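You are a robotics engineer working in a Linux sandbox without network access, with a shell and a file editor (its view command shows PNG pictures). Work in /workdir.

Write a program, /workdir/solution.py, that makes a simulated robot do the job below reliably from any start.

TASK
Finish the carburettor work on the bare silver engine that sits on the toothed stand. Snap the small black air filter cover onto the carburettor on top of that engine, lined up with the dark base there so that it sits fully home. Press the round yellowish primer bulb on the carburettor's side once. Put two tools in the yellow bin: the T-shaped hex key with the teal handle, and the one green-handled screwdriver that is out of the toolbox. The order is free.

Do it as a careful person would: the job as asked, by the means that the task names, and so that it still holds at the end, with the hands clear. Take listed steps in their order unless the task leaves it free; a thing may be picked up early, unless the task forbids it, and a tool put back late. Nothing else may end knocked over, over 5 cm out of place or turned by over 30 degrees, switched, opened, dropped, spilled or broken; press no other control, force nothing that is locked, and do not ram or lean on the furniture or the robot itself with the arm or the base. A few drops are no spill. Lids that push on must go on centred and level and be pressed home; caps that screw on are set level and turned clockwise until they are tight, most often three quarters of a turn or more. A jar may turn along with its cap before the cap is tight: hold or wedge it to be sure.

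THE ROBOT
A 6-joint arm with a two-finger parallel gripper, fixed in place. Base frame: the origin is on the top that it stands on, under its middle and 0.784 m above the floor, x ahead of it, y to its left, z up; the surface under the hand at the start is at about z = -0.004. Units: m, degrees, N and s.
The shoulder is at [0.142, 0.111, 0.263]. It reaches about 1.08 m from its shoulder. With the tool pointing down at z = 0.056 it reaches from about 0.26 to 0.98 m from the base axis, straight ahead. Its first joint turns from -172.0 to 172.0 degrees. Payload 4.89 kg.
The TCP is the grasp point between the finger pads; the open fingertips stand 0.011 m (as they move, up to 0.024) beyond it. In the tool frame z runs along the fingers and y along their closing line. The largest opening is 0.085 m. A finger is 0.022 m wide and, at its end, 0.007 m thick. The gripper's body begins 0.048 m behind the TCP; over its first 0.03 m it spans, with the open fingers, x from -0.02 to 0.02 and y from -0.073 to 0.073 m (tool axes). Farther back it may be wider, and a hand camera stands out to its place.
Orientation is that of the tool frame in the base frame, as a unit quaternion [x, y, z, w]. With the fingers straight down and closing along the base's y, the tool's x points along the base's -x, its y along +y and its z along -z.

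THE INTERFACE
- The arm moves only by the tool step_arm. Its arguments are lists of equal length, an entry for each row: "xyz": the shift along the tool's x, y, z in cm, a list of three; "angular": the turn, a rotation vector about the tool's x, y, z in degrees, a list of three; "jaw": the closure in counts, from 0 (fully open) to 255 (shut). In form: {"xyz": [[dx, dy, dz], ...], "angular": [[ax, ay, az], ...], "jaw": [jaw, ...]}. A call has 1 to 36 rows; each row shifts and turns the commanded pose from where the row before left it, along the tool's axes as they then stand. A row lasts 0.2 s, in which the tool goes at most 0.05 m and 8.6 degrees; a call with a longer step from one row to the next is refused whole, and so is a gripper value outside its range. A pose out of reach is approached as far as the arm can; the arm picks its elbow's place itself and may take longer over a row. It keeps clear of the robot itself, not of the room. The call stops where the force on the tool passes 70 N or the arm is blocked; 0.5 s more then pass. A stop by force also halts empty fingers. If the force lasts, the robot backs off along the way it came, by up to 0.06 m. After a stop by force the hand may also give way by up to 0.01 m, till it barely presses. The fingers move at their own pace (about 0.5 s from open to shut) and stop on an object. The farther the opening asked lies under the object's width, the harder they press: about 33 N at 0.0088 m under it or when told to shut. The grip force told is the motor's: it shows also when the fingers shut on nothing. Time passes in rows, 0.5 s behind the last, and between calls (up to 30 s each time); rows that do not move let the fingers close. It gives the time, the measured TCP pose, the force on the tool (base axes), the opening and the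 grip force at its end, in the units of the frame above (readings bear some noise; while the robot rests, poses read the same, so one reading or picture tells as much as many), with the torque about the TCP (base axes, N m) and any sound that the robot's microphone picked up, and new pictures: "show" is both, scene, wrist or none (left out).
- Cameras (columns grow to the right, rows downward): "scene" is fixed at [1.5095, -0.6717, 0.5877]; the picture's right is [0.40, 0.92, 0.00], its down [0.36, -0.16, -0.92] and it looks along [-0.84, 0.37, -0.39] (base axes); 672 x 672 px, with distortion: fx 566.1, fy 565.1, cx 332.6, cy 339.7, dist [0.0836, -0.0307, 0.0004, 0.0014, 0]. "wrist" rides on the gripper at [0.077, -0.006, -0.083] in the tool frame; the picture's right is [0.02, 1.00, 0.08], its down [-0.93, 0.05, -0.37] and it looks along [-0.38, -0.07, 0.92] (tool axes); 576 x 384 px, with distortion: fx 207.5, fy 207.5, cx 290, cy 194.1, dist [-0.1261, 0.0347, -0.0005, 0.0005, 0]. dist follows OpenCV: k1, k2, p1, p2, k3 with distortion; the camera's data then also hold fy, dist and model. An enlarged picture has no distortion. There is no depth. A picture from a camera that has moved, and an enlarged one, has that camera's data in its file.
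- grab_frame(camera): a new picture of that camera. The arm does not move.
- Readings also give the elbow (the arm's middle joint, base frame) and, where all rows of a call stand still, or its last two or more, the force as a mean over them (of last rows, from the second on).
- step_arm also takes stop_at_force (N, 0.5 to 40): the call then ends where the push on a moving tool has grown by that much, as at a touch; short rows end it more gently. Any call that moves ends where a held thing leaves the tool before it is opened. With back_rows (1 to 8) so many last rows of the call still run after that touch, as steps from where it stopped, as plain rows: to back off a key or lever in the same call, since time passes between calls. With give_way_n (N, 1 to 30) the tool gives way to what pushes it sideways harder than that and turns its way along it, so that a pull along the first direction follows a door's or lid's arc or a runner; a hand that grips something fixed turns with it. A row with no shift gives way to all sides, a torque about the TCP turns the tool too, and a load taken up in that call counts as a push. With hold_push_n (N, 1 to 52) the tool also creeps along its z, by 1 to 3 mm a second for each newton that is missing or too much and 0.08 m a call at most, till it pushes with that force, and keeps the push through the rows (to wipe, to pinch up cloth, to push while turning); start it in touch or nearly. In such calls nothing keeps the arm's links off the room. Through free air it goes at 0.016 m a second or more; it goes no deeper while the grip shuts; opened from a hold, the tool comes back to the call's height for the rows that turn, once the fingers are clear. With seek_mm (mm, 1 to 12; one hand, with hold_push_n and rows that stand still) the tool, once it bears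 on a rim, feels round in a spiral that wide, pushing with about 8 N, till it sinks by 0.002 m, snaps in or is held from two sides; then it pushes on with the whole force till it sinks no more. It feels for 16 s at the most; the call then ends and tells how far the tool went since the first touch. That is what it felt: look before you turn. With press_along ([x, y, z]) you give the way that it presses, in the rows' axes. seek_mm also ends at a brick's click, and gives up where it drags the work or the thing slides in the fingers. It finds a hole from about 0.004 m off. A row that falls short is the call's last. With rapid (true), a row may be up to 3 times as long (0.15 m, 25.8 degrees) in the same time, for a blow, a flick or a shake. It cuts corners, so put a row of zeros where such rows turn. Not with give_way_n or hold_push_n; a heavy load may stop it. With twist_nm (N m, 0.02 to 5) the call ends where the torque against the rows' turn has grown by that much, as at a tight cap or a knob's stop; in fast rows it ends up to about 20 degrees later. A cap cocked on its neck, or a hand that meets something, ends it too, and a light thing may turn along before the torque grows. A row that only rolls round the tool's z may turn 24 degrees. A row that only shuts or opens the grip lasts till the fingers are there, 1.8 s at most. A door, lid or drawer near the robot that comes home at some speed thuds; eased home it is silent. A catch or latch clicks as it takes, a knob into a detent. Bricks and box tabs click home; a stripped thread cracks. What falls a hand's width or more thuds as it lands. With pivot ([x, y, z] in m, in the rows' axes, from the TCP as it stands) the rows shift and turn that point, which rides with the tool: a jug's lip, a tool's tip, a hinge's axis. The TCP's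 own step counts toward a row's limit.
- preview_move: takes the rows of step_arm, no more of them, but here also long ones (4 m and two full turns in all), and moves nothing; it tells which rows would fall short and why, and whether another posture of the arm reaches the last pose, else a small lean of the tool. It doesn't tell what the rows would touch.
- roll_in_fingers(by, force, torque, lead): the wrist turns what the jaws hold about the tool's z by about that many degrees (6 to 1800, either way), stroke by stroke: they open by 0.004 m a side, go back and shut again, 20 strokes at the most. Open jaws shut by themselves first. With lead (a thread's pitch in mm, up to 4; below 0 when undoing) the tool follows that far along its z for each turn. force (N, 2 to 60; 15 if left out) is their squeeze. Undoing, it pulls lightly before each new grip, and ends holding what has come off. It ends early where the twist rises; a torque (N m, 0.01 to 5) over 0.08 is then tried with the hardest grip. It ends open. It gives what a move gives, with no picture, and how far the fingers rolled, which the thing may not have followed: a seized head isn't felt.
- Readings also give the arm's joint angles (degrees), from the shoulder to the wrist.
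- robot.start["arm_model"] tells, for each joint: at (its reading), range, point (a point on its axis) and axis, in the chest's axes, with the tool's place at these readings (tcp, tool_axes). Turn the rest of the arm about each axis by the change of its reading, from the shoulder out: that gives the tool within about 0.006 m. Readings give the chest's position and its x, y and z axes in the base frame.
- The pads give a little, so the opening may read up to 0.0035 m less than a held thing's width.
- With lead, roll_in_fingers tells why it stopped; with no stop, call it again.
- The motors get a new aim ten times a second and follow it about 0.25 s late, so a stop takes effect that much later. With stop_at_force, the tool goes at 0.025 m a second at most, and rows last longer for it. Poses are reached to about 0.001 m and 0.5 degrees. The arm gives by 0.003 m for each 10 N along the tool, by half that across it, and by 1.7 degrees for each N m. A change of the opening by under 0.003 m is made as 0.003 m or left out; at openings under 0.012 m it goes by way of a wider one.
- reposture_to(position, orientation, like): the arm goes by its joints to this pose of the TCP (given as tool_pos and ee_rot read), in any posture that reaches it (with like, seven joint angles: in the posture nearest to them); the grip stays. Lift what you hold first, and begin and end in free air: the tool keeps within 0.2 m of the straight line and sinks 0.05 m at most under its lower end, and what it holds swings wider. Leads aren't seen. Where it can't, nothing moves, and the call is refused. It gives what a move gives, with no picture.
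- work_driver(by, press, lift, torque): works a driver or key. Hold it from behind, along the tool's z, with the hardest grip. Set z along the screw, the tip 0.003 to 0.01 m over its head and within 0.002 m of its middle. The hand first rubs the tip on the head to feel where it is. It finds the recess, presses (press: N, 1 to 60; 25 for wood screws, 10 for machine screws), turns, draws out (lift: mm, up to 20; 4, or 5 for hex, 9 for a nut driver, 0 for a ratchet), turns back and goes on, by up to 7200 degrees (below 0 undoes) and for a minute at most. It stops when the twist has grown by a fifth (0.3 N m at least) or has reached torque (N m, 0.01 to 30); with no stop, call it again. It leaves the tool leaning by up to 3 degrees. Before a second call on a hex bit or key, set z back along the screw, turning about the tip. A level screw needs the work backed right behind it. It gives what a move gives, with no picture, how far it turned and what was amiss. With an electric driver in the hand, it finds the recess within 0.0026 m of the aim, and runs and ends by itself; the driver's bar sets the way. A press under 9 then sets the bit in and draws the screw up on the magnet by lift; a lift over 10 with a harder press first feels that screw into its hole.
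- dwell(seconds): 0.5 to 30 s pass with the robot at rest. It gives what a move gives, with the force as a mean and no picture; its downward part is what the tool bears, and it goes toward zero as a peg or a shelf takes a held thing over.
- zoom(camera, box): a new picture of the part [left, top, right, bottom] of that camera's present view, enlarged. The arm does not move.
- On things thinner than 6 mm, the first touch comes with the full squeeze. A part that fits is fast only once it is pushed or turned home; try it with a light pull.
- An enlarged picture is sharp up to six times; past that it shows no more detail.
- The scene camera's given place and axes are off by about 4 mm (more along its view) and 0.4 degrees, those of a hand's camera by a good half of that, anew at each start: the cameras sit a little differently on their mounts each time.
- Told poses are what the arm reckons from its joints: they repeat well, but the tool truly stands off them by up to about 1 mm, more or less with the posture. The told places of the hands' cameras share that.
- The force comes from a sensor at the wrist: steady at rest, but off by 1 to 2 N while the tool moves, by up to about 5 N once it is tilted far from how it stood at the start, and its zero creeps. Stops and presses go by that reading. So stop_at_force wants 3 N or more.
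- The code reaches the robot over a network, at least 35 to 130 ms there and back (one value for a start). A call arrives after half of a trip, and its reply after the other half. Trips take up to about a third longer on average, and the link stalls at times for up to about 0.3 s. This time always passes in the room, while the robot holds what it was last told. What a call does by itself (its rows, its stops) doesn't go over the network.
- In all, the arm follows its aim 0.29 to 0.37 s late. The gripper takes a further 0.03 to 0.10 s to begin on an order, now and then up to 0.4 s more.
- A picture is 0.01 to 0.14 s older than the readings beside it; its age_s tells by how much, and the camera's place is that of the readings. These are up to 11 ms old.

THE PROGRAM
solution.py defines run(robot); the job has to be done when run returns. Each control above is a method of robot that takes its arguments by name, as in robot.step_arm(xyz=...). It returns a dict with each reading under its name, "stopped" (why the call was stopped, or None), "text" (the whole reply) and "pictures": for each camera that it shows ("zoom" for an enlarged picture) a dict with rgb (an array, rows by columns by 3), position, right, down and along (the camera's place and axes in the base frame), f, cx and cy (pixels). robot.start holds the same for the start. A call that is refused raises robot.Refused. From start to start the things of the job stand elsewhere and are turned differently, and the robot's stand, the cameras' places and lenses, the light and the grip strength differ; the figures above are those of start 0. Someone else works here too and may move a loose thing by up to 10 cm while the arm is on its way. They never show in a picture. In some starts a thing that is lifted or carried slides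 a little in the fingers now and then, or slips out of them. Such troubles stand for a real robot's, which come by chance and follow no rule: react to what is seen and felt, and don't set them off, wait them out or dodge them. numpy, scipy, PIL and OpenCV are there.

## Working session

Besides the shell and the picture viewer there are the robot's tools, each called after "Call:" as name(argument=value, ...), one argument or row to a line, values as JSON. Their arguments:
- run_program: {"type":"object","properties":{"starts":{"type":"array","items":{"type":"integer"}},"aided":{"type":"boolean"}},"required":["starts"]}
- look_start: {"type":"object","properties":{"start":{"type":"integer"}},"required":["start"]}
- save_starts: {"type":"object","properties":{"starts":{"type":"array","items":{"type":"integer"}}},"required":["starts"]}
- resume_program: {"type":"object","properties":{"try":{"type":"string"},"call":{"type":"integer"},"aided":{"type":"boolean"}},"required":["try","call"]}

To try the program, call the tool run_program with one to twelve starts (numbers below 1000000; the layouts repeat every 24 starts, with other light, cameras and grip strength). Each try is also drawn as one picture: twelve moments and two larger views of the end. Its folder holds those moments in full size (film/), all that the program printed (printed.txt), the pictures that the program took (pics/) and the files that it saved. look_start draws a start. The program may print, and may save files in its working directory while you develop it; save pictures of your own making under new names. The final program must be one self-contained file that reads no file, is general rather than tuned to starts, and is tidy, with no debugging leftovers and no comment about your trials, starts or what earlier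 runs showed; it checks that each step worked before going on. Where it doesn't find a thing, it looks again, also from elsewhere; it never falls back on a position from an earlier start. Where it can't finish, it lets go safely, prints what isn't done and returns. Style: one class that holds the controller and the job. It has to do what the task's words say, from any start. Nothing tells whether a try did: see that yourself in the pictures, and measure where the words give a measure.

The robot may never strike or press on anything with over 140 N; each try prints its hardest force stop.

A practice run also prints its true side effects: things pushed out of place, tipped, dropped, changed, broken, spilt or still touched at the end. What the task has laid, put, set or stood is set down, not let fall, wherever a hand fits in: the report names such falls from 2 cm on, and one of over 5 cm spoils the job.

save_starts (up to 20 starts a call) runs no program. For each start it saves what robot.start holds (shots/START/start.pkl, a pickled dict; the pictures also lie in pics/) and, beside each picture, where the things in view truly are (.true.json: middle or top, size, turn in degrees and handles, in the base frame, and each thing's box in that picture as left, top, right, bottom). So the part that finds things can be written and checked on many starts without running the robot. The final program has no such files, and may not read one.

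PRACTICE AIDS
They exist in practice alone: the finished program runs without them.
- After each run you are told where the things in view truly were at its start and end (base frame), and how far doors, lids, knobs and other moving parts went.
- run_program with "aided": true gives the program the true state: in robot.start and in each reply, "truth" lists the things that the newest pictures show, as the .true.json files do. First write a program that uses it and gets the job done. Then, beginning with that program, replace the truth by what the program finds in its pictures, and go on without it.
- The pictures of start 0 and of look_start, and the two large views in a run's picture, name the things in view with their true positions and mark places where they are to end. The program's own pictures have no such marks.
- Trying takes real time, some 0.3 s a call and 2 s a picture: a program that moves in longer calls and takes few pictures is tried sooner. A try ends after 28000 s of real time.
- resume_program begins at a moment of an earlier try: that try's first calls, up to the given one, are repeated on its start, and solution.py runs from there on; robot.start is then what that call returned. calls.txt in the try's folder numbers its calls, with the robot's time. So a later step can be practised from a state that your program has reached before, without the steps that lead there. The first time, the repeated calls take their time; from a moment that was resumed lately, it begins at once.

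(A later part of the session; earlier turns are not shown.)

View /workdir/v/a.png

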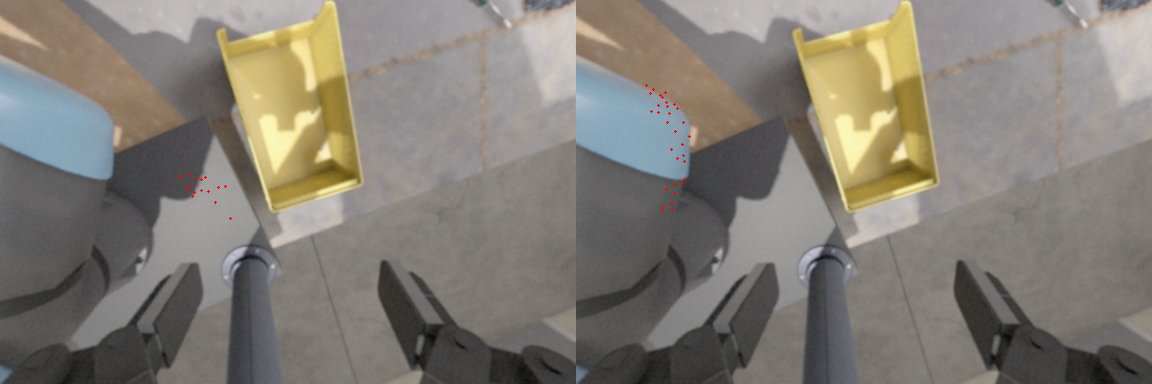

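```bash
cd /workdir && wc -l src/*.py && cat src/a_head.py src/b_vision.py
```

```text
   72 src/a_head.py
  107 src/b_vision.py
  262 src/b_z_edges.py
  286 src/c_motion.py
  301 src/d_cam.py
  253 src/e_handle.py
  287 src/f_job.py
   60 src/x_collect.py
   37 src/y_log.py
    4 src/z_main.py
 1669 total
"""Carburettor job: primer bulb pressed, two tools put into the yellow bin, air filter cover snapped on.

The hand's camera maps the bench in stereo, and each thing is located by fitting a model of its edges to a close-up.
Grips and ways are planned with a model of the arm, so that they keep clear of all that is on the map.
A thing's pose is x, y, z and yaw; the tool's pose is a position and a matrix of its axes.
"""
from itertools import islice
from types import SimpleNamespace

import cv2
import numpy as np
from scipy import ndimage
from scipy.optimize import least_squares, minimize
from scipy.spatial import Delaunay, cKDTree
from scipy.spatial.transform import Rotation

MM = 0.001
UP = np.array([0.0, 0.0, 1.0])
FLAT = np.array([1.0, 1.0, 0.0])
HOVER = 0.07  # height over a grip from which the last look is taken
SNUG = 0.005  # how much the fingers stay open for the last of the way down to a thing
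RELEASE = 0.012  # how much the fingers open to let go
MAST = np.array([-0.089, -0.166])  # the robot's own mast; the arm's links stay 0.06 m from its axis
STATIONS = np.radians(np.arange(-115, 81, 30))  # bearings at which the bench is scanned
JOINT_SWEEP = np.array([0.8, 0.8, 0.5, 0.3, 0.25, 0.1])  # how far the hand moves for a radian of each joint


# ---------------------------------------------------------------- geometry

def unit(v):
    """Vectors scaled to length one."""
    return v / np.linalg.norm(v, axis=-1, keepdims=True)


def turn(vector):
    """Rotation matrix of a rotation vector."""
    return Rotation.from_rotvec(vector).as_matrix()


def about_z(angle):
    """Rotation matrix of a turn about the vertical."""
    return turn(np.multiply.outer(angle, UP))


def hand_axes(yaw, pitch=0.0, roll=0.0):
    """Fingers down and the tool's x along yaw; then leaned about the tool's x and y."""
    return about_z(yaw) @ turn(np.multiply.outer(np.pi + roll, [1, 0, 0])) @ turn(np.multiply.outer(pitch, [0, 1, 0]))


def apart(a, b):
    """Distance as seen from above."""
    return np.hypot(a[..., 0] - b[..., 0], a[..., 1] - b[..., 1])


def heading(v):
    """Direction as seen from above."""
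    return np.arctan2(v[..., 1], v[..., 0])


def along_line(corners, step):
    """Evenly spaced points on a polyline."""
    corners = np.asarray(corners, float)
    run = np.r_[0, np.cumsum(np.linalg.norm(np.diff(corners, axis=0), axis=1))]
    at = np.linspace(0, run[-1], max(2, int(run[-1] / step) + 1))
    return np.stack([np.interp(at, run, column) for column in corners.T], axis=1)


def tip_reach(opening):
    """How far the fingertips stand beyond the TCP at this opening."""
    return np.interp(opening / MM, [0, 18, 31, 45, 58, 72, 85], [23.4, 23.7, 22.9, 21.2, 18.9, 15, 10.5]) * MM


# ---------------------------------------------------------------- pictures

def make_view(picture):
    """A picture without lens distortion, with its camera's data and a mask of the pixels that are open to view."""
    rgb = np.ascontiguousarray(picture["rgb"], np.uint8)
    f, centre = picture["f"], np.array([picture["cx"], picture["cy"]])
    if picture.get("dist") is not None:
        lens = np.array([[f, 0, centre[0]], [0, picture.get("fy", f), centre[1]], [0, 0, 1]])
        plain = np.array([[f, 0, centre[0]], [0, f, centre[1]], [0, 0, 1]])
        rgb = cv2.undistort(rgb, lens, np.array(picture["dist"], float), None, plain)
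    axes = np.array([picture["right"], picture["down"], picture["along"]], float).T
    return SimpleNamespace(rgb=rgb, f=f, centre=centre, pos=np.array(picture["position"], float), axes=axes,
                           open=np.ones(rgb.shape[:2], np.uint8))


def remounted(view, mount):
    """The view with its camera shifted by mount[:3] and turned by mount[3:], in its own axes."""
    pos, axes = view.pos + view.axes @ mount[:3], view.axes @ turn(mount[3:])
    return SimpleNamespace(**{**vars(view), "pos": pos, "axes": axes})


def coloured(rgb, colour):
    """Which pixels have a colour; that is a list of shades, each a range of hue and a least saturation."""
    hue, saturation, value = cv2.split(cv2.cvtColor(rgb.astype(np.float32), cv2.COLOR_RGB2HSV))
    shades = [(hue > low) & (hue < high) & (saturation > least) for low, high, least in colour]
    return np.any(shades, axis=0) & (saturation * value > 11)


def project(view, points):
    """The pixels at which points appear."""
    local = (points - view.pos) @ view.axes
    return view.f * local[..., :2] / np.maximum(local[..., 2:], 1e-3) + view.centre


def rays(view, pixels):
    """The directions in which pixels look, each to a depth of one."""
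    flat = (np.asarray(pixels, float) - view.centre) / view.f
    return np.concatenate([flat, np.ones_like(flat[..., :1])], -1) @ view.axes.T


def on_level(view, pixels, height):
    """Where the pixels' rays meet a level plane."""
    ray = rays(view, pixels)
    return view.pos + ray * (height - view.pos[2]) / np.minimum(ray[..., 2:], -1e-3)


def sample(image, pixels, order=cv2.INTER_LINEAR):
    """The image at a 2-D array of pixel positions; zero outside it."""
    return cv2.remap(image, np.clip(pixels, -9, 9999).astype(np.float32), None, order)


def stereo(left, right):
    """A depth picture (zero where unknown) from two views a few centimetres apart, with its points."""
    base = right.pos - left.pos
    x = unit(base)
    y = unit(np.cross(left.axes[:, 2], x))
    scan = SimpleNamespace(f=left.f, centre=left.centre, pos=left.pos, axes=np.stack([x, y, np.cross(x, y)], 1))
    rows, columns = np.indices(left.open.shape)
    ray = rays(scan, np.stack([columns, rows], -1))
    seen = [project(view, view.pos + ray) for view in (left, right)]
    images = [np.pad(sample(view.rgb, at), ((0, 0), (80, 0), (0, 0))) for view, at in zip((left, right), seen)]
    matcher = cv2.StereoSGBM_create(0, 80, 5, P1=300, P2=1500, disp12MaxDiff=1, preFilterCap=63, uniquenessRatio=20,
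                                    speckleWindowSize=80, speckleRange=1, mode=cv2.STEREO_SGBM_MODE_HH)
    shift = matcher.compute(*images)[:, 80:] / 16
    free = [sample(view.open, at, cv2.INTER_NEAREST) > 0 for view, at in zip((left, right), seen)]
    matches = np.clip(columns - shift, 0, columns).astype(int)
    good = (shift > 4) & (columns > shift + 2) & free[0] & free[1][rows, matches]
    good &= ndimage.maximum_filter(shift, 3) - ndimage.minimum_filter(np.where(good, shift, 99), 3) < 1.5
    scan.depth = np.where(good, left.f * np.linalg.norm(base) / np.maximum(shift, 1), 0).astype(np.float32)
    scan.nearest = ndimage.minimum_filter(np.where(good, scan.depth, 9), 3) % 9
    scan.points = thinned(left.pos + ray[good] * scan.depth[good, None], 0.008, 3)
    scan.noise = 0.008 + 0.07 * ((scan.points - scan.pos) @ scan.axes[:, 2]) ** 2
    return scan


def thinned(points, cell, least=1):
    """The mean point of each cell that holds at least so many points."""
    keys = (np.floor(points / cell).astype(np.int64) + 4096) @ [2 ** 26, 2 ** 13, 1]
    _, index, count = np.unique(keys, return_inverse=True, return_counts=True)
    means = np.stack([np.bincount(index, column) for column in points.T], -1) / count[:, None]
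    return means[count >= least]


def agreed(points, scans):
    """The points that the scans confirm rather than see through; near scans count most."""
    votes = np.zeros(len(points))
    for scan in scans:
        depth = (points - scan.pos) @ scan.axes[:, 2]
        pixels = np.round(project(scan, points)).astype(int)
        within = (depth > 0.1) & (pixels >= 0).all(1) & (pixels < scan.depth.shape[::-1]).all(1)
        column, row = pixels[within].T
        depth = depth[within]
        slack = 0.008 + 0.07 * depth ** 2
        met, passed = abs(scan.depth[row, column] - depth) < slack, scan.nearest[row, column] > depth + 1.5 * slack
        votes[within] += (met - 1.5 * passed) / np.maximum(depth, 0.3) ** 2
    return points[votes > 0]


def standing(scans, table):
    """The points of what stands on the bench."""
    everything, noise = np.vstack([scan.points for scan in scans]), np.hstack([scan.noise for scan in scans])
    points = agreed(thinned(everything[(everything[:, 2] > table + noise) & (noise < 0.15)], 0.007), scans)
    near = cKDTree(everything[:, :2]).query(points[:, :2], 16)[1]
    raised = np.average(everything[near, 2] > table + 0.01, weights=noise[near] ** -2, axis=1)
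    return points[(raised > 0.7) | (points[:, 2] > table + 0.05)]
```

```bash
cd /workdir && cat src/c_motion.py src/d_cam.py
```

```text
class CarburettorJob:
    """Controller and job. A step that goes wrong raises RuntimeError, a thing that is not found LookupError."""

    def __init__(self, robot):
        self.robot = robot
        self.clicked = self.snapped = self.upturned = self.snagged = False
        self.read(robot.start)
        self.pos, self.rot = self.true_pos, self.true_rot  # the commanded pose; the true one is as measured
        self.free_force = self.force
        self.opening = 0.085
        self.table = 0.0
        self.held = None
        self.barred = []  # postures in which the arm met something
        self.doubted = np.zeros(4)  # the pose that a last look failed to confirm
        self.poses, self.known, self.sources = {}, {}, {}  # by name: pose, points taken up, where it was picked up
        self.bin_size = self.bin_home = self.base_view = None
        self.room = self.explained = np.zeros((0, 3))
        self.tree = cKDTree(self.room)
        self.measure_arm(robot.start)
        self.set_up_cameras(robot.start["pictures"])

    # ------------------------------------------------------------ arm model

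    def measure_arm(self, start):
        """Take the lengths and sideways offsets of the links from the robot's own description."""
        model = start["arm_model"]
        point, left = np.array(model["point"]), np.array(model["axis"][1])
        self.shoulder = point[0] + start["chest position"]
        self.offsets = (point - point[0]) @ left
        flat = point - np.outer(self.offsets, left)
        self.upper, self.fore = np.linalg.norm(flat[3] - flat[1]), np.linalg.norm(flat[4] - flat[3])
        self.hand = point[5, 2] - model["tcp"][2]
        self.link = np.linalg.norm((point[6] - point[5])[:2])

    def joints(self, pos, rot):
        """Pan, lift, bend, pitch, swing and roll for tool poses; NaN where they are out of reach."""
        z = rot[..., 2]
        wrist = pos - self.hand * z - self.shoulder
        with np.errstate(invalid="ignore"):
            pan = heading(wrist) - np.arcsin(self.offsets[5] / np.hypot(wrist[..., 0], wrist[..., 1]))
            out = np.stack([np.cos(pan), np.sin(pan), 0 * pan], -1)
            left = np.cross(UP, out)
            link = unit(np.cross(z, left))
            end = wrist - self.link * link
            u, v = np.sum(end * out, -1), end[..., 2]
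            bend = np.arccos((u * u + v * v - self.upper ** 2 - self.fore ** 2) / (2 * self.upper * self.fore))
        lift = np.arctan2(v, u) + np.arctan2(self.fore * np.sin(bend), self.upper + self.fore * np.cos(bend))
        pitch = np.arctan2(link[..., 2], np.sum(link * out, -1))
        swing = np.arcsin(np.sum(z * left, -1))
        roll = np.arctan2(np.sum(rot[..., 1] * link, -1), -np.sum(rot[..., 0] * link, -1))
        return np.stack([pan, lift, bend, pitch, swing, roll], -1)

    def in_range(self, q):
        """Which postures lie well within the joints' ranges and away from those that went wrong."""
        pan, _, bend, _, _, roll = np.moveaxis(np.degrees(q), -1, 0)
        spare = np.min([pan + 145, 70 - pan, bend - 14, 156 - bend, 168 - abs(roll)], axis=0)
        allowed = spare > (-3 if self.held else 0)  # a hold that was planned at a limit still has to do
        for barred in self.barred:
            allowed &= np.linalg.norm((q - barred) * JOINT_SWEEP, axis=-1) > 0.02
        return allowed

    def posture(self, q):
        """Tool position and axes, elbow, forearm's end and the arm's left for joint values."""
        pan, lift, bend, pitch, swing, roll = np.moveaxis(q[..., None], -2, 0)
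        out = np.concatenate([np.cos(pan), np.sin(pan), 0 * pan], -1)
        left = np.cross(UP, out)

        def raised(angle):
            return np.cos(angle) * out + np.sin(angle) * UP

        elbow = self.shoulder + self.upper * raised(lift)
        end = elbow + self.fore * raised(lift - bend)
        link = raised(pitch)
        z = np.cos(swing) * raised(pitch - np.pi / 2) + np.sin(swing) * left
        x = -np.cos(roll) * link - np.sin(roll) * np.cross(z, link)
        pos = end + self.offsets[5] * left + self.link * link + self.hand * z
        return pos, np.stack([x, np.cross(z, x), z], -1), elbow, end, left

    def arm_balls(self, q):
        """Centres and radii of balls that cover the arm's links."""
        pos, rot, elbow, end, left = self.posture(q)
        upper, fore, wrist = (self.offsets[i] * left for i in (1, 3, 5))
        neck = pos - self.hand * rot[..., 2]
        housing = elbow + 0.05 * (self.shoulder - elbow)
        links = [((self.shoulder + elbow) / 2 + upper, housing + upper, 0.076, 6),
                 (housing + 0.7 * upper, housing + 1.33 * upper, 0.08, 4),
                 (elbow + fore, elbow + upper, 0.06, 5),
                 (elbow + fore, elbow + 0.14 * (end - elbow) + fore, 0.06, 3),
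                 (elbow + fore, end + fore, 0.042, 16),
                 (end - 2 * fore, end + wrist, 0.056, 5),
                 (end + wrist, neck, 0.058, 3),
                 (neck, pos - 0.125 * rot[..., 2], 0.043, 6)]
        centres = np.concatenate([np.linspace(a, b, n, axis=-2) for a, b, _, n in links], -2)
        return centres, np.concatenate([[radius] * n for _, _, radius, n in links])

    def hand_balls(self, opening):
        """Balls (x, y, z, radius in the tool frame) that cover the gripper and its camera."""
        half, tip = opening / 2 / MM, tip_reach(opening) / MM
        knuckle = np.interp(half, [0, 17, 43], [54, 59, 62]), np.interp(half, [0, 17, 43], [-68, -76, -90])
        side = [(x, half + 6, tip - back, 7) for x in (-5, 5) for back in (7, 19, 31)]
        side += [(0, half + 8, tip - 46, 15), (0, 22, -68, 21), (0, 22, -90, 22), (-41, 7, -95, 15), (-41, 7, -112, 15)]
        side += [(0, y, z, 8) for y, z in np.linspace((half + 24, tip - 50), knuckle, 6)]
        side += [(24, 14, -115, 15), (-24, 14, -115, 15)]
        side = np.array(side) * MM
        camera = self.eye - 0.018 * self.eye_axes[:, 2]
        return np.vstack([side, side * [1, -1, 1, 1], [*camera, 0.022], [0.052, 0, -0.118, 0.012]])

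    def body(self, opening=None, hold=None):
        """Balls that cover the hand and what it holds."""
        hold = hold or self.held
        balls = self.hand_balls(self.width if opening is None else opening)
        if hold is None:
            return balls
        return np.vstack([balls, np.c_[hold.pos + hold.balls[:, :3] @ hold.rot.T, hold.balls[:, 3]]])

    def gap(self, centres, radii):
        """Least free distance (up to 4 cm) between each set of balls and the obstacles."""
        distance = self.tree.query(centres, distance_upper_bound=0.04 + np.max(radii))[0]
        return np.minimum((distance - radii).min(-1), 0.04)

    def clearance(self, q, balls, passing=False):
        """Free distance round the arm and round balls that ride with the tool; -1 for postures that won't do."""
        result = np.full(q.shape[:-1], -1.0)
        ok = self.in_range(q) | passing
        pos, rot = self.posture(q[ok])[:2]
        hand = pos[:, None] + balls[:, :3] @ rot.swapaxes(1, 2)
        arm, radii = self.arm_balls(q[ok])
        over_table = (arm[..., 2] - radii).min(-1) - self.table
        off_mast = (apart(arm, MAST) - radii).min(-1) - 0.06
        off_column = (apart(hand, self.shoulder) - balls[:, 3]).min(-1) - 0.1
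        off_things = np.minimum(self.gap(hand, balls[:, 3]), self.gap(arm, radii + 0.009))
        result[ok] = np.min([off_things, over_table, off_mast, off_column], axis=0)
        return result

    def rank(self, pos, rot, cost, balls, way, wanted=0.012, least=0.0, count=1):
        """The cheapest poses that are clear, also along a way from them: their indices and costs with crowding."""
        way = np.broadcast_to(way, pos.shape)
        order = np.flatnonzero(self.in_range(self.joints(pos, rot)) & self.in_range(self.joints(pos + way, rot)))
        order = order[np.argsort(cost[order], kind="stable")]
        total = np.full(len(pos), np.inf)
        for first in range(0, len(order), 600):
            live = order[first:first + 600]
            if np.sum(total < cost[live[0]]) >= count:
                break
            free = np.full(len(live), wanted)
            for share in np.linspace(0, 1, 2 + int(np.linalg.norm(way[live], axis=1).max() / 0.025)):
                free = np.minimum(free, self.clearance(self.joints(pos[live] + share * way[live], rot[live]), balls))
                live, free = live[free > least], free[free > least]
            total[live] = cost[live] + (1 - free / wanted) ** 2
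        best = np.argsort(total)[:min(count, np.isfinite(total).sum())]
        return best, total[best]

    # ------------------------------------------------------------ moving

    def read(self, reply):
        """Keep a reply's readings, and listen for the bulb's click and for the cover snapping on or popping off."""
        self.reply = reply
        self.true_pos = np.array(reply["tool_pos"])
        self.true_rot = Rotation.from_quat(reply["ee_rot"]).as_matrix()
        self.force = np.array(reply.get("mean force", reply["contact_force"]))
        self.width = reply["width"]
        heard = str(reply.get("heard"))
        self.clicked |= "click" in heard
        if "snap" in heard or "pop" in heard:
            self.snapped = heard.rfind("snap") > heard.rfind("pop")

    def rows(self, poses):
        """The arguments of step_arm that lead from the commanded pose through these poses."""
        steps = list(zip([(self.pos, self.rot)] + poses, poses))
        jaw = int(np.clip(round(255 - self.opening / 0.085 * 255), 0, 255))
        return dict(xyz=[(100 * a[1].T @ (b[0] - a[0])).tolist() for a, b in steps],
                    angular=[Rotation.from_matrix(a[1].T @ b[1]).as_rotvec(degrees=True).tolist() for a, b in steps],
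                    jaw=[jaw] * len(steps))

    def send(self, poses, **options):
        """Go through the poses, a row each. Returns why the arm stopped, or None."""
        for first in range(0, len(poses), 36):
            part = poses[first:first + 36]
            self.read(self.robot.step_arm(**self.rows(part), **options))
            astray = np.linalg.norm(self.true_pos - part[-1][0]) > 0.008 + 0.0004 * np.linalg.norm(self.force)
            stop = self.reply["stopped"] or astray and "the arm fell short"
            if "leant on" in self.reply["text"] and part[-1][0][2] <= self.pos[2]:
                stop = "the arm touched something"
                self.barred.append(self.joints(self.true_pos, self.true_rot))
            self.pos, self.rot = (self.true_pos, self.true_rot) if stop else part[-1]
            if self.held and self.width < 0.3 * self.held.width:
                name, self.held = self.held.kind.name, None
                self.lose(name)
                raise RuntimeError(f"the {name} slipped out of the fingers")
            if stop:
                return stop
        return None

    def rest(self, rows=2):
        """Stand still for some rows."""
        return self.send([(self.pos, self.rot)] * rows)

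    def set_jaw(self, opening):
        """Drive the fingers to an opening."""
        self.opening = opening
        return self.rest(1)

    def slide(self, pos, rot=None, step=0.02, settle=1, **options):
        """Move the tool along a straight line."""
        twist = Rotation.from_matrix(self.rot.T @ (self.rot if rot is None else rot)).as_rotvec()
        count = int(np.ceil(max(np.linalg.norm(pos - self.pos) / step, np.linalg.norm(twist) / 0.1, 1)))
        shares = list(np.arange(1, count + 1) / count) + [1] * settle
        return self.send([(self.pos + s * (pos - self.pos), self.rot @ turn(s * twist)) for s in shares], **options)

    def press_on(self, way, force, limit, step=1.5 * MM):
        """Edge along a way until it takes so much force. Tells whether it did before the limit."""
        for _ in range(int(limit / step) + 1):
            if (self.free_force - self.force) @ way > force:
                return True
            if self.slide(self.pos + step * way, settle=2):
                break
        return False

    def trim(self, pos, rot):
        """Go to a pose nearby and take out what the servos leave over."""
        self.slide(pos, rot, step=0.01, settle=3)
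        for _ in range(2):
            if np.linalg.norm(pos - self.true_pos) > 0.4 * MM:
                self.slide(self.pos + pos - self.true_pos, settle=3)

    def retreat(self, pos, rot):
        """Where a short straight move from a pose leads, in the freest direction and upward if in doubt."""
        ways = unit(block((-1, 0, 1), (-1, 0, 1), (0.2, 1, 2.5)))
        places = pos + ways[:, None] * np.arange(0, 0.15, 0.02)[:, None]
        q = self.joints(places, np.broadcast_to(rot, (*places.shape, 3)))
        reached = q[..., 2] > 0.2
        free = self.clearance(np.nan_to_num(q), self.body(), passing=True) * reached
        best = np.argmax(np.minimum(free, 30 * free).sum(1) + 0.01 * ways[:, 2])
        return np.vstack([pos, places[best, reached[best]]])[-1]

    def route(self, pos, rot):
        """A way through joint space to a pose: the most direct one that keeps clear, else the clearest; or None."""
        start, goal = self.joints(self.pos, self.rot), self.joints(pos, rot)
        if not self.in_range(goal):
            return None

        def hub(q, height, radius):
            place = self.posture(q)[0]
            out = (place - self.shoulder) * FLAT
            out *= np.clip(np.linalg.norm(out), 0.36, radius) / np.linalg.norm(out)
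            upright = self.joints(self.shoulder * FLAT + out + max(height, place[2]) * UP, hand_axes(0))
            return np.r_[upright[:5], q[5]]

        ways = []
        retreats = [self.joints(self.retreat(*end), end[1]) for end in ((self.pos, self.rot), (pos, rot))]
        for first, last in ((start, goal), retreats):
            ways.append([start, first, last, goal])
            for height, radius in ((0.25, 0.85), (0.35, 0.82), (0.4, 0.78), (0.4, 0.62), (0.5, 0.7), (0.5, 0.5)):
                a, b = hub(first, height, radius), hub(last, height, radius)
                ways += [[start, first, *via, last, goal] for via in ([a], [b], [a, b])]
        best = (-np.inf, None, 0)
        for way in (way for way in ways if np.isfinite(way).all()):
            q = along_line(np.array(way) * JOINT_SWEEP, 0.012) / JOINT_SWEEP
            free = self.clearance(q, self.body(), passing=True)
            steps = np.arange(len(q))
            wanted = np.minimum.reduce([free[0] + 0.002 * steps, free[-1] + 0.002 * steps[::-1], 0.035 + 0 * steps])
            merit = (free - wanted).min()
            if merit > best[0]:
                best = (merit, q, (free - np.minimum(wanted, 0.003)).min())
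            if merit > -0.002:
                break
        return best[1] if best[2] > -0.004 else None

    def travel(self, pos, rot):
        """Go to a pose round the obstacles."""
        q = self.route(pos, rot)
        if q is None:
            raise RuntimeError("no clear way for the arm")
< truncated lines 274-330 >
...r a point, as steeply as the arm can; with a yaw, about that way round."""
        point = point[:3]
        yaws, lean, side, aim, farther = block(np.radians(range(0, 360, 20)), np.arange(0, 0.9, 0.2), (0, -0.9, 0.9),
                                               (-0.2, 0.1, -0.45), (1, 1.3)).T
        rot = turn(lean[:, None] * about_z(heading(point - self.shoulder) + side - np.pi / 2)[..., 0]) @ hand_axes(yaws)
        sight = unit(rot[..., 2] + aim[:, None] * rot[..., 0])
        pos = point - sight * distance * farther[:, None] - rot @ self.eye
        twist = abs(self.joints(pos, rot)[:, 5] - self.joints(self.pos, self.rot)[5])
        cost = 2 * np.arccos(np.minimum(-sight[:, 2], 0.98)) + lean + 2 * farther
        cost += 9 * abs(aim - 0.1) if self.held else 2 * abs(aim + 0.2)
        cost += 0.1 * twist if yaw is None else np.arccos(np.cos(yaws - yaw))
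        cost += 3 * (self.gap(point - sight[:, None] * np.arange(0.08, distance, 0.02)[:, None], 0.02) < 0)
        for best in self.rank(pos, rot, cost, self.body(None if self.held else 0.085), 0, 0.03, 0.01, 4)[0]:
            if self.route(pos[best], rot[best]) is not None:
                self.travel(pos[best], rot[best])
                if not self.held and self.opening < 0.085:
                    self.set_jaw(0.085)
                return True
        return False

    def scan(self):
        """Two pictures from a few centimetres apart, for the map of the room."""
        step = 0.045 * self.rot @ self.eye_axes[:, 0]
        free = self.clearance(self.joints(self.pos + [step, -step], np.stack([self.rot] * 2)), self.body())
        side = 1 if free[0] >= min(free[1], 0.02) else -1
        pair = [self.picture()]
        self.views.append(pair[0])
        if free.max() > 0.005:
            self.slide(self.pos + side * step, step=0.046, settle=2)
            pair.append(self.picture())
            self.scans.append(stereo(*pair[::side]))
            self.room = standing(self.scans, self.table)
            self.map_obstacles()
        return pair

    def survey(self, around, within):
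        """Scan the part of the bench nearest to a bearing that is still unseen. Tells whether there was one."""
        bearing = min(self.stations, key=lambda angle: abs(angle - around), default=np.inf)
        if abs(bearing - around) > within:
            return False
        self.stations.remove(bearing)
        stretch = apart(self.pos, self.shoulder)
        for radius, lean in sorted([(0.45, 0), (0.74, 0.15)], key=lambda at: abs(at[0] - stretch)):
            pos, rot = self.shoulder * FLAT + about_z(bearing) @ [radius, 0, 0.48], hand_axes(bearing + np.pi, -lean)
            if self.clearance(self.joints(pos, rot)[None], self.body())[0] > 0 and self.route(pos, rot) is not None:
                self.travel(pos, rot)
                self.scan()
        return True

    def note(self, kind, pose):
        """Remember where a thing is, and the points that it takes up."""
        if kind is BIN:
            points = BIN.walls * MM * self.bin_size / BIN.size
            x, y = self.bin_size[:2] / 2 + 0.01
            space = block(np.linspace(-x, x, 16), np.linspace(-y, y, 16), np.arange(0, 0.2, 0.02))
            for name in self.in_bin():
                old, tool = self.poses[BIN.name], self.poses[name]
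                move = np.r_[pose[:3], pose[3] - old[3]]
                self.poses[name] = np.r_[placed(tool[:3] - old[:3], move), tool[3] + move[3]]
                self.known[name] = placed(self.known[name] - old[:3], move)
        elif kind is BASE:
            points = ENGINE
            space = np.vstack([ENGINE, block(range(-60, 101, 20), range(-60, 61, 20), range(-30, 71, 20)) * MM])
        else:
            ways = unit(block((-1, 0, 1), (-1, 0, 1), (0.01, 1)))
            space = points = MM * np.vstack(kind.balls[:, None, :3] + kind.balls[:, None, 3:] * ways)
        self.poses[kind.name], self.known[kind.name] = pose, placed(points, pose)
        self.explained = np.vstack([self.explained, placed(space, pose)])
        self.map_obstacles()

    def lose(self, name):
        """Forget where a thing was; it is to be sought under the hand first."""
        self.known.pop(name, None)
        self.poses[name] = np.r_[self.true_pos[:2], self.table, 0]
        self.news[name], self.stations = len(self.views), list(STATIONS)

    def map_obstacles(self, without=None, speck=12):
        """Obstacles are the things whose shape is known, and the scanned points where none of them has been.

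        Clusters of fewer points than speck are taken for wrong matches.
        """
        room = self.room[cKDTree(self.explained).query(self.room, distance_upper_bound=0.018)[0] > 0.018]
        room = room[cKDTree(room).query(room, [speck], distance_upper_bound=0.04)[0][:, 0] < 0.04]
        moved = without or self.held and self.held.kind
        skipped = [moved and moved.name] + (self.in_bin() if moved is BIN else [])
        self.tree = cKDTree(np.vstack([room, *(self.known[name] for name in self.known if name not in skipped)]))

    def in_bin(self):
        """The names of the tools that lie in the bin."""
        return [name for name in (KEY.name, DRIVER.name) if name in self.known and self.over_bin(self.poses[name])]

    def over_bin(self, spot):
        """Whether a spot is within the bin's walls, as seen from above."""
        if BIN.name not in self.known:
            return False
        pose = self.poses[BIN.name]
        return (abs((spot[:3] - pose[:3]) @ about_z(pose[3])) < self.bin_size / 2)[:2].all()

    def ground(self, spot, radius):
        """Heights over the bench of the scanned points round a spot."""
        return np.hstack([[], *(scan.points[apart(scan.points, spot) < radius, 2] - self.table for scan in self.scans)])

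    def on_bare_bench(self, spot):
        """Whether a thing of the job may lie at a spot: on bare bench, in the bin or on the engine, not in a heap."""
        heights = self.ground(spot, 0.08)
        bare = len(heights) < 20 or np.mean(abs(heights) < 0.014) > 0.35 * np.mean(heights < 0.1)
        return self.over_bin(spot) or spot[2] > self.table + 0.1 or bare and apart(spot, self.shoulder) > 0.22

    def open_spots(self):
        """Poses on the bench within easy reach, headed away from the robot, and how cluttered each looks."""
        radius, bearing = block(np.arange(0.45, 0.8, 0.04), self.bearing + np.arange(-0.7, 0.71, 0.1)).T
        spots = self.shoulder * FLAT + radius[:, None] * about_z(bearing)[..., 0] + self.table * UP
        flat = [np.mean(np.r_[abs(self.ground(spot, 0.09)) < 0.012, np.zeros(20)]) for spot in spots]
        return np.c_[spots, bearing], 1 - np.array(flat)

    # ------------------------------------------------------------ finding

    def sightings(self, kind):
        """Places where the pictures so far suggest that a thing is, the likeliest first."""
        last = self.poses.get(kind.name)
        if last is not None:
            yield last
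        views = self.views[self.news.get(kind.name, 0):]
        if kind is BASE:
            heights = self.room[:, 2] - self.table
            tall, tops = self.room[heights > 0.2], self.room[(heights > 0.26) & (heights < 0.33)]
            for top in tops[np.argsort(-cKDTree(tall).query_ball_point(tops, 0.09, return_length=True))]:
                yield np.median(tops[apart(tops, top) < 0.08], axis=0)
        elif kind is COVER:
            around = np.r_[(self.poses.get(BASE.name, self.pos) if last is None else last)[:2], self.table]
            steep = [view for view in views if view.axes[2, 2] < -0.6]
            for reach, count in ((0.3, 2), (0.7, 8)) if steep else ():
                yield from filter(self.on_bare_bench, search_edges(steep, kind.plan, around, reach, 0.0025)[:count])
        else:
            seen = [(misfit, spot) for view in views for misfit, spot in patches(view, kind, self.table)
                    if apart(spot, self.shoulder) < 1.35]
            merits = [sum(1 - misfit for misfit, other in seen if apart(other, spot) < 0.4 * kind.patch[0]) - own
                      - (0 if last is None else 5 * apart(spot, last)) for own, spot in seen]
            spots = [seen[index][1] for index in np.argsort(merits)[::-1]]
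            yield from spots if kind is BIN else filter(self.on_bare_bench, spots)

    def locate(self, kind, spot, reach):
        """A thing's pose near a spot from one close-up, or None if it is not there."""
        if kind is BASE:
            return self.locate_base(spot, reach)
        view = self.close_up(spot, reach + (0.045 if kind is COVER else 0.07))
        guesses = [spot] if kind.name in self.known and reach < 0.05 else []
        guesses += search_edges([view], kind.plan if kind is COVER else kind.marks, spot[:3], reach, 0.0014)[:3]
        if kind is COVER and spot[2] > self.table + 0.1:  # on the engine it may lie askew, and other edges crowd in
            fits = [fit_lying(view, COVER, guess, [1.2, 0.6]) for guess in guesses]
            pose, merit = max(fits, key=lambda fit: fit[1], default=(None, 0))
            log(kind.name, pose, [fit[1] for fit in fits])
            self.upturned = False
            return pose if merit > 0.6 else None
        for guess in guesses:
            if kind is COVER:
                pose, merit = fit_lying(view, COVER, guess, [1.2, 0.6])
                upturned, rim = fit_lying(view, UPTURNED_COVER, guess, [2.5, 1.2, 0.6])
                self.upturned = rim > max(merit + 0.11, 1.1)
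                log(kind.name, pose, merit, rim)
                if self.upturned or merit > 0.78:
                    return upturned if self.upturned else pose
            else:
                pose, merit = fit_lying(view, kind, guess, [2.5, 1.4, 0.7])
                handle = sample(view.rgb, project(view, placed(kind.handle * MM, pose))[None])
                colour = GREEN_OR_TEAL if self.over_bin(pose) else kind.colour
                log(kind.name, pose, merit)
                if merit > 0.6 and coloured(handle, colour).mean() > 0.35:
                    return pose
        return None

    def locate_base(self, spot, reach):
        """The pose of the carburettor's bare base near a spot, height included, or None."""
        view = self.close_up(spot, 0.05 + reach / 2)
        for guess in search_edges([view], BASE.marks, spot[:3], reach, 0.001)[:1]:
            pose, merit = fit_base(view, guess)
            log("base", pose, merit)
            if merit > 0.85:
                self.base_view = view
                return pose
        return None

    def locate_bin(self, views, spot):
        """The bin's pose from views that show it whole, or None; its size is measured the first time."""
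        for _, guess in sorted(patches(views[0], BIN, self.table), key=lambda patch: apart(patch[1], spot))[:1]:
            new = self.bin_size is None
            pose, size, merit = fit_bin(views, guess, BIN.size if new else self.bin_size, 0.05 if new else 0.002)
            log("bin", pose, size, merit)
            if merit > 0.45:
                self.bin_size = size if new else self.bin_size
                return pose
        return None

    def find(self, kind):
        """Look for a thing until a close look confirms it."""
        tried = []
        distance, height = (0.43, 0.04) if kind is BIN else (0.24, 0) if kind is BASE else (0.3, 0)
        reach = 0.06 if kind is BASE else 0.085
        around = heading(self.poses[kind.name][:3] - self.shoulder) if kind.name in self.poses else self.bearing
        for count in range(14):
            if count == 1 and kind.name in self.known:  # it may have been moved, so the older pictures are of no use
                self.news[kind.name], self.stations = len(self.views) - 1, list(STATIONS)
            if count % 3 == 2:
                self.views.append(make_view(self.robot.grab_frame(camera="scene")["pictures"]["scene"]))
                self.survey(around, 1.7)
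            for spot in self.sightings(kind):
                if sum(apart(spot, old) < 0.04 for old in tried) <= count // 5:
                    break
            else:
                self.survey(around, 1.7)
                continue
            tried.append(spot)
            if self.look_at(spot[:3] + height * UP, distance, None if count < 5 else 2.0 * count):
                pair = self.scan()
                pose = self.locate_bin(pair, spot) if kind is BIN else self.locate(kind, spot, reach)
                if pose is not None and (kind in (BIN, BASE) or self.on_bare_bench(pose)):
                    self.note(kind, pose)
                    return pose
        raise LookupError(f"the {kind.name} is nowhere to be seen")

    def calibrate(self):
        """Find how the hand's camera really sits from the carburettor's base, seen from several sides."""
        pose = self.find(BASE)
        corners = block((-0.03, 0.03), (-0.03, 0.03), [0])
        shots = [(self.base_view, project(self.base_view, placed(corners, pose)))]
        for twist in (-1.8, 0, 1.8):
            if self.look_at(pose, 0.15, heading(self.shoulder - pose[:3]) + twist):
                seen = self.locate(BASE, pose, 0.02)
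                if seen is not None:
                    shots.append((self.base_view, project(self.base_view, placed(corners, seen))))

        def misses(v):
            off = [(project(remounted(view, v[4:]), placed(corners, v[:4])) - pixels)
                   * np.linalg.norm(view.pos - pose[:3]) / view.f for view, pixels in shots]
            return np.r_[np.ravel(off) / 0.0003, v[4:] / [0.002, 0.002, 0.003, 0.004, 0.004, 0.004]]

        best = least_squares(misses, np.r_[pose, self.mount], loss="soft_l1", f_scale=2, x_scale=MM).x
        log("mount", best[4:] * 1000, "res", abs(misses(best)).max())
        self.mount = best[4:]
        self.note(BASE, best[:4])

    def feel_bench(self):
        """Touch the bench at a free spot: that gives its height, and how far along the hand the camera sits."""
        spots, rough = self.open_spots()
        spots, rot = spots[:, :3], hand_axes(spots[:, 3] + np.pi)
        for kind in (KEY, DRIVER):
            rough += 0.03 / (0.01 + apart(spots, next(self.sightings(kind), self.shoulder)))
        for best in self.rank(spots + 0.025 * UP, rot, 3 * rough, self.body(0.085), 0.15 * UP, 0.04, 0.02)[0]:
            seen = self.poses[BASE.name][2] - BASE.height
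            self.travel(spots[best] + 0.1 * UP, rot[best])
            self.opening = 0
            self.slide(spots[best] * FLAT + (seen + tip_reach(0) + 0.012) * UP, settle=3)
            if self.press_on(-UP, 3, 0.024, 2 * MM):
                self.table = self.true_pos[2] - tip_reach(0)
                self.mount[:3] += (seen - self.table) * self.eye_axes[2]
                self.note(BASE, self.poses[BASE.name] + (self.table - seen) * np.r_[UP, 0])
            log("table", seen, self.table)
            self.slide(self.pos + 0.1 * UP, step=0.04, settle=0)
```

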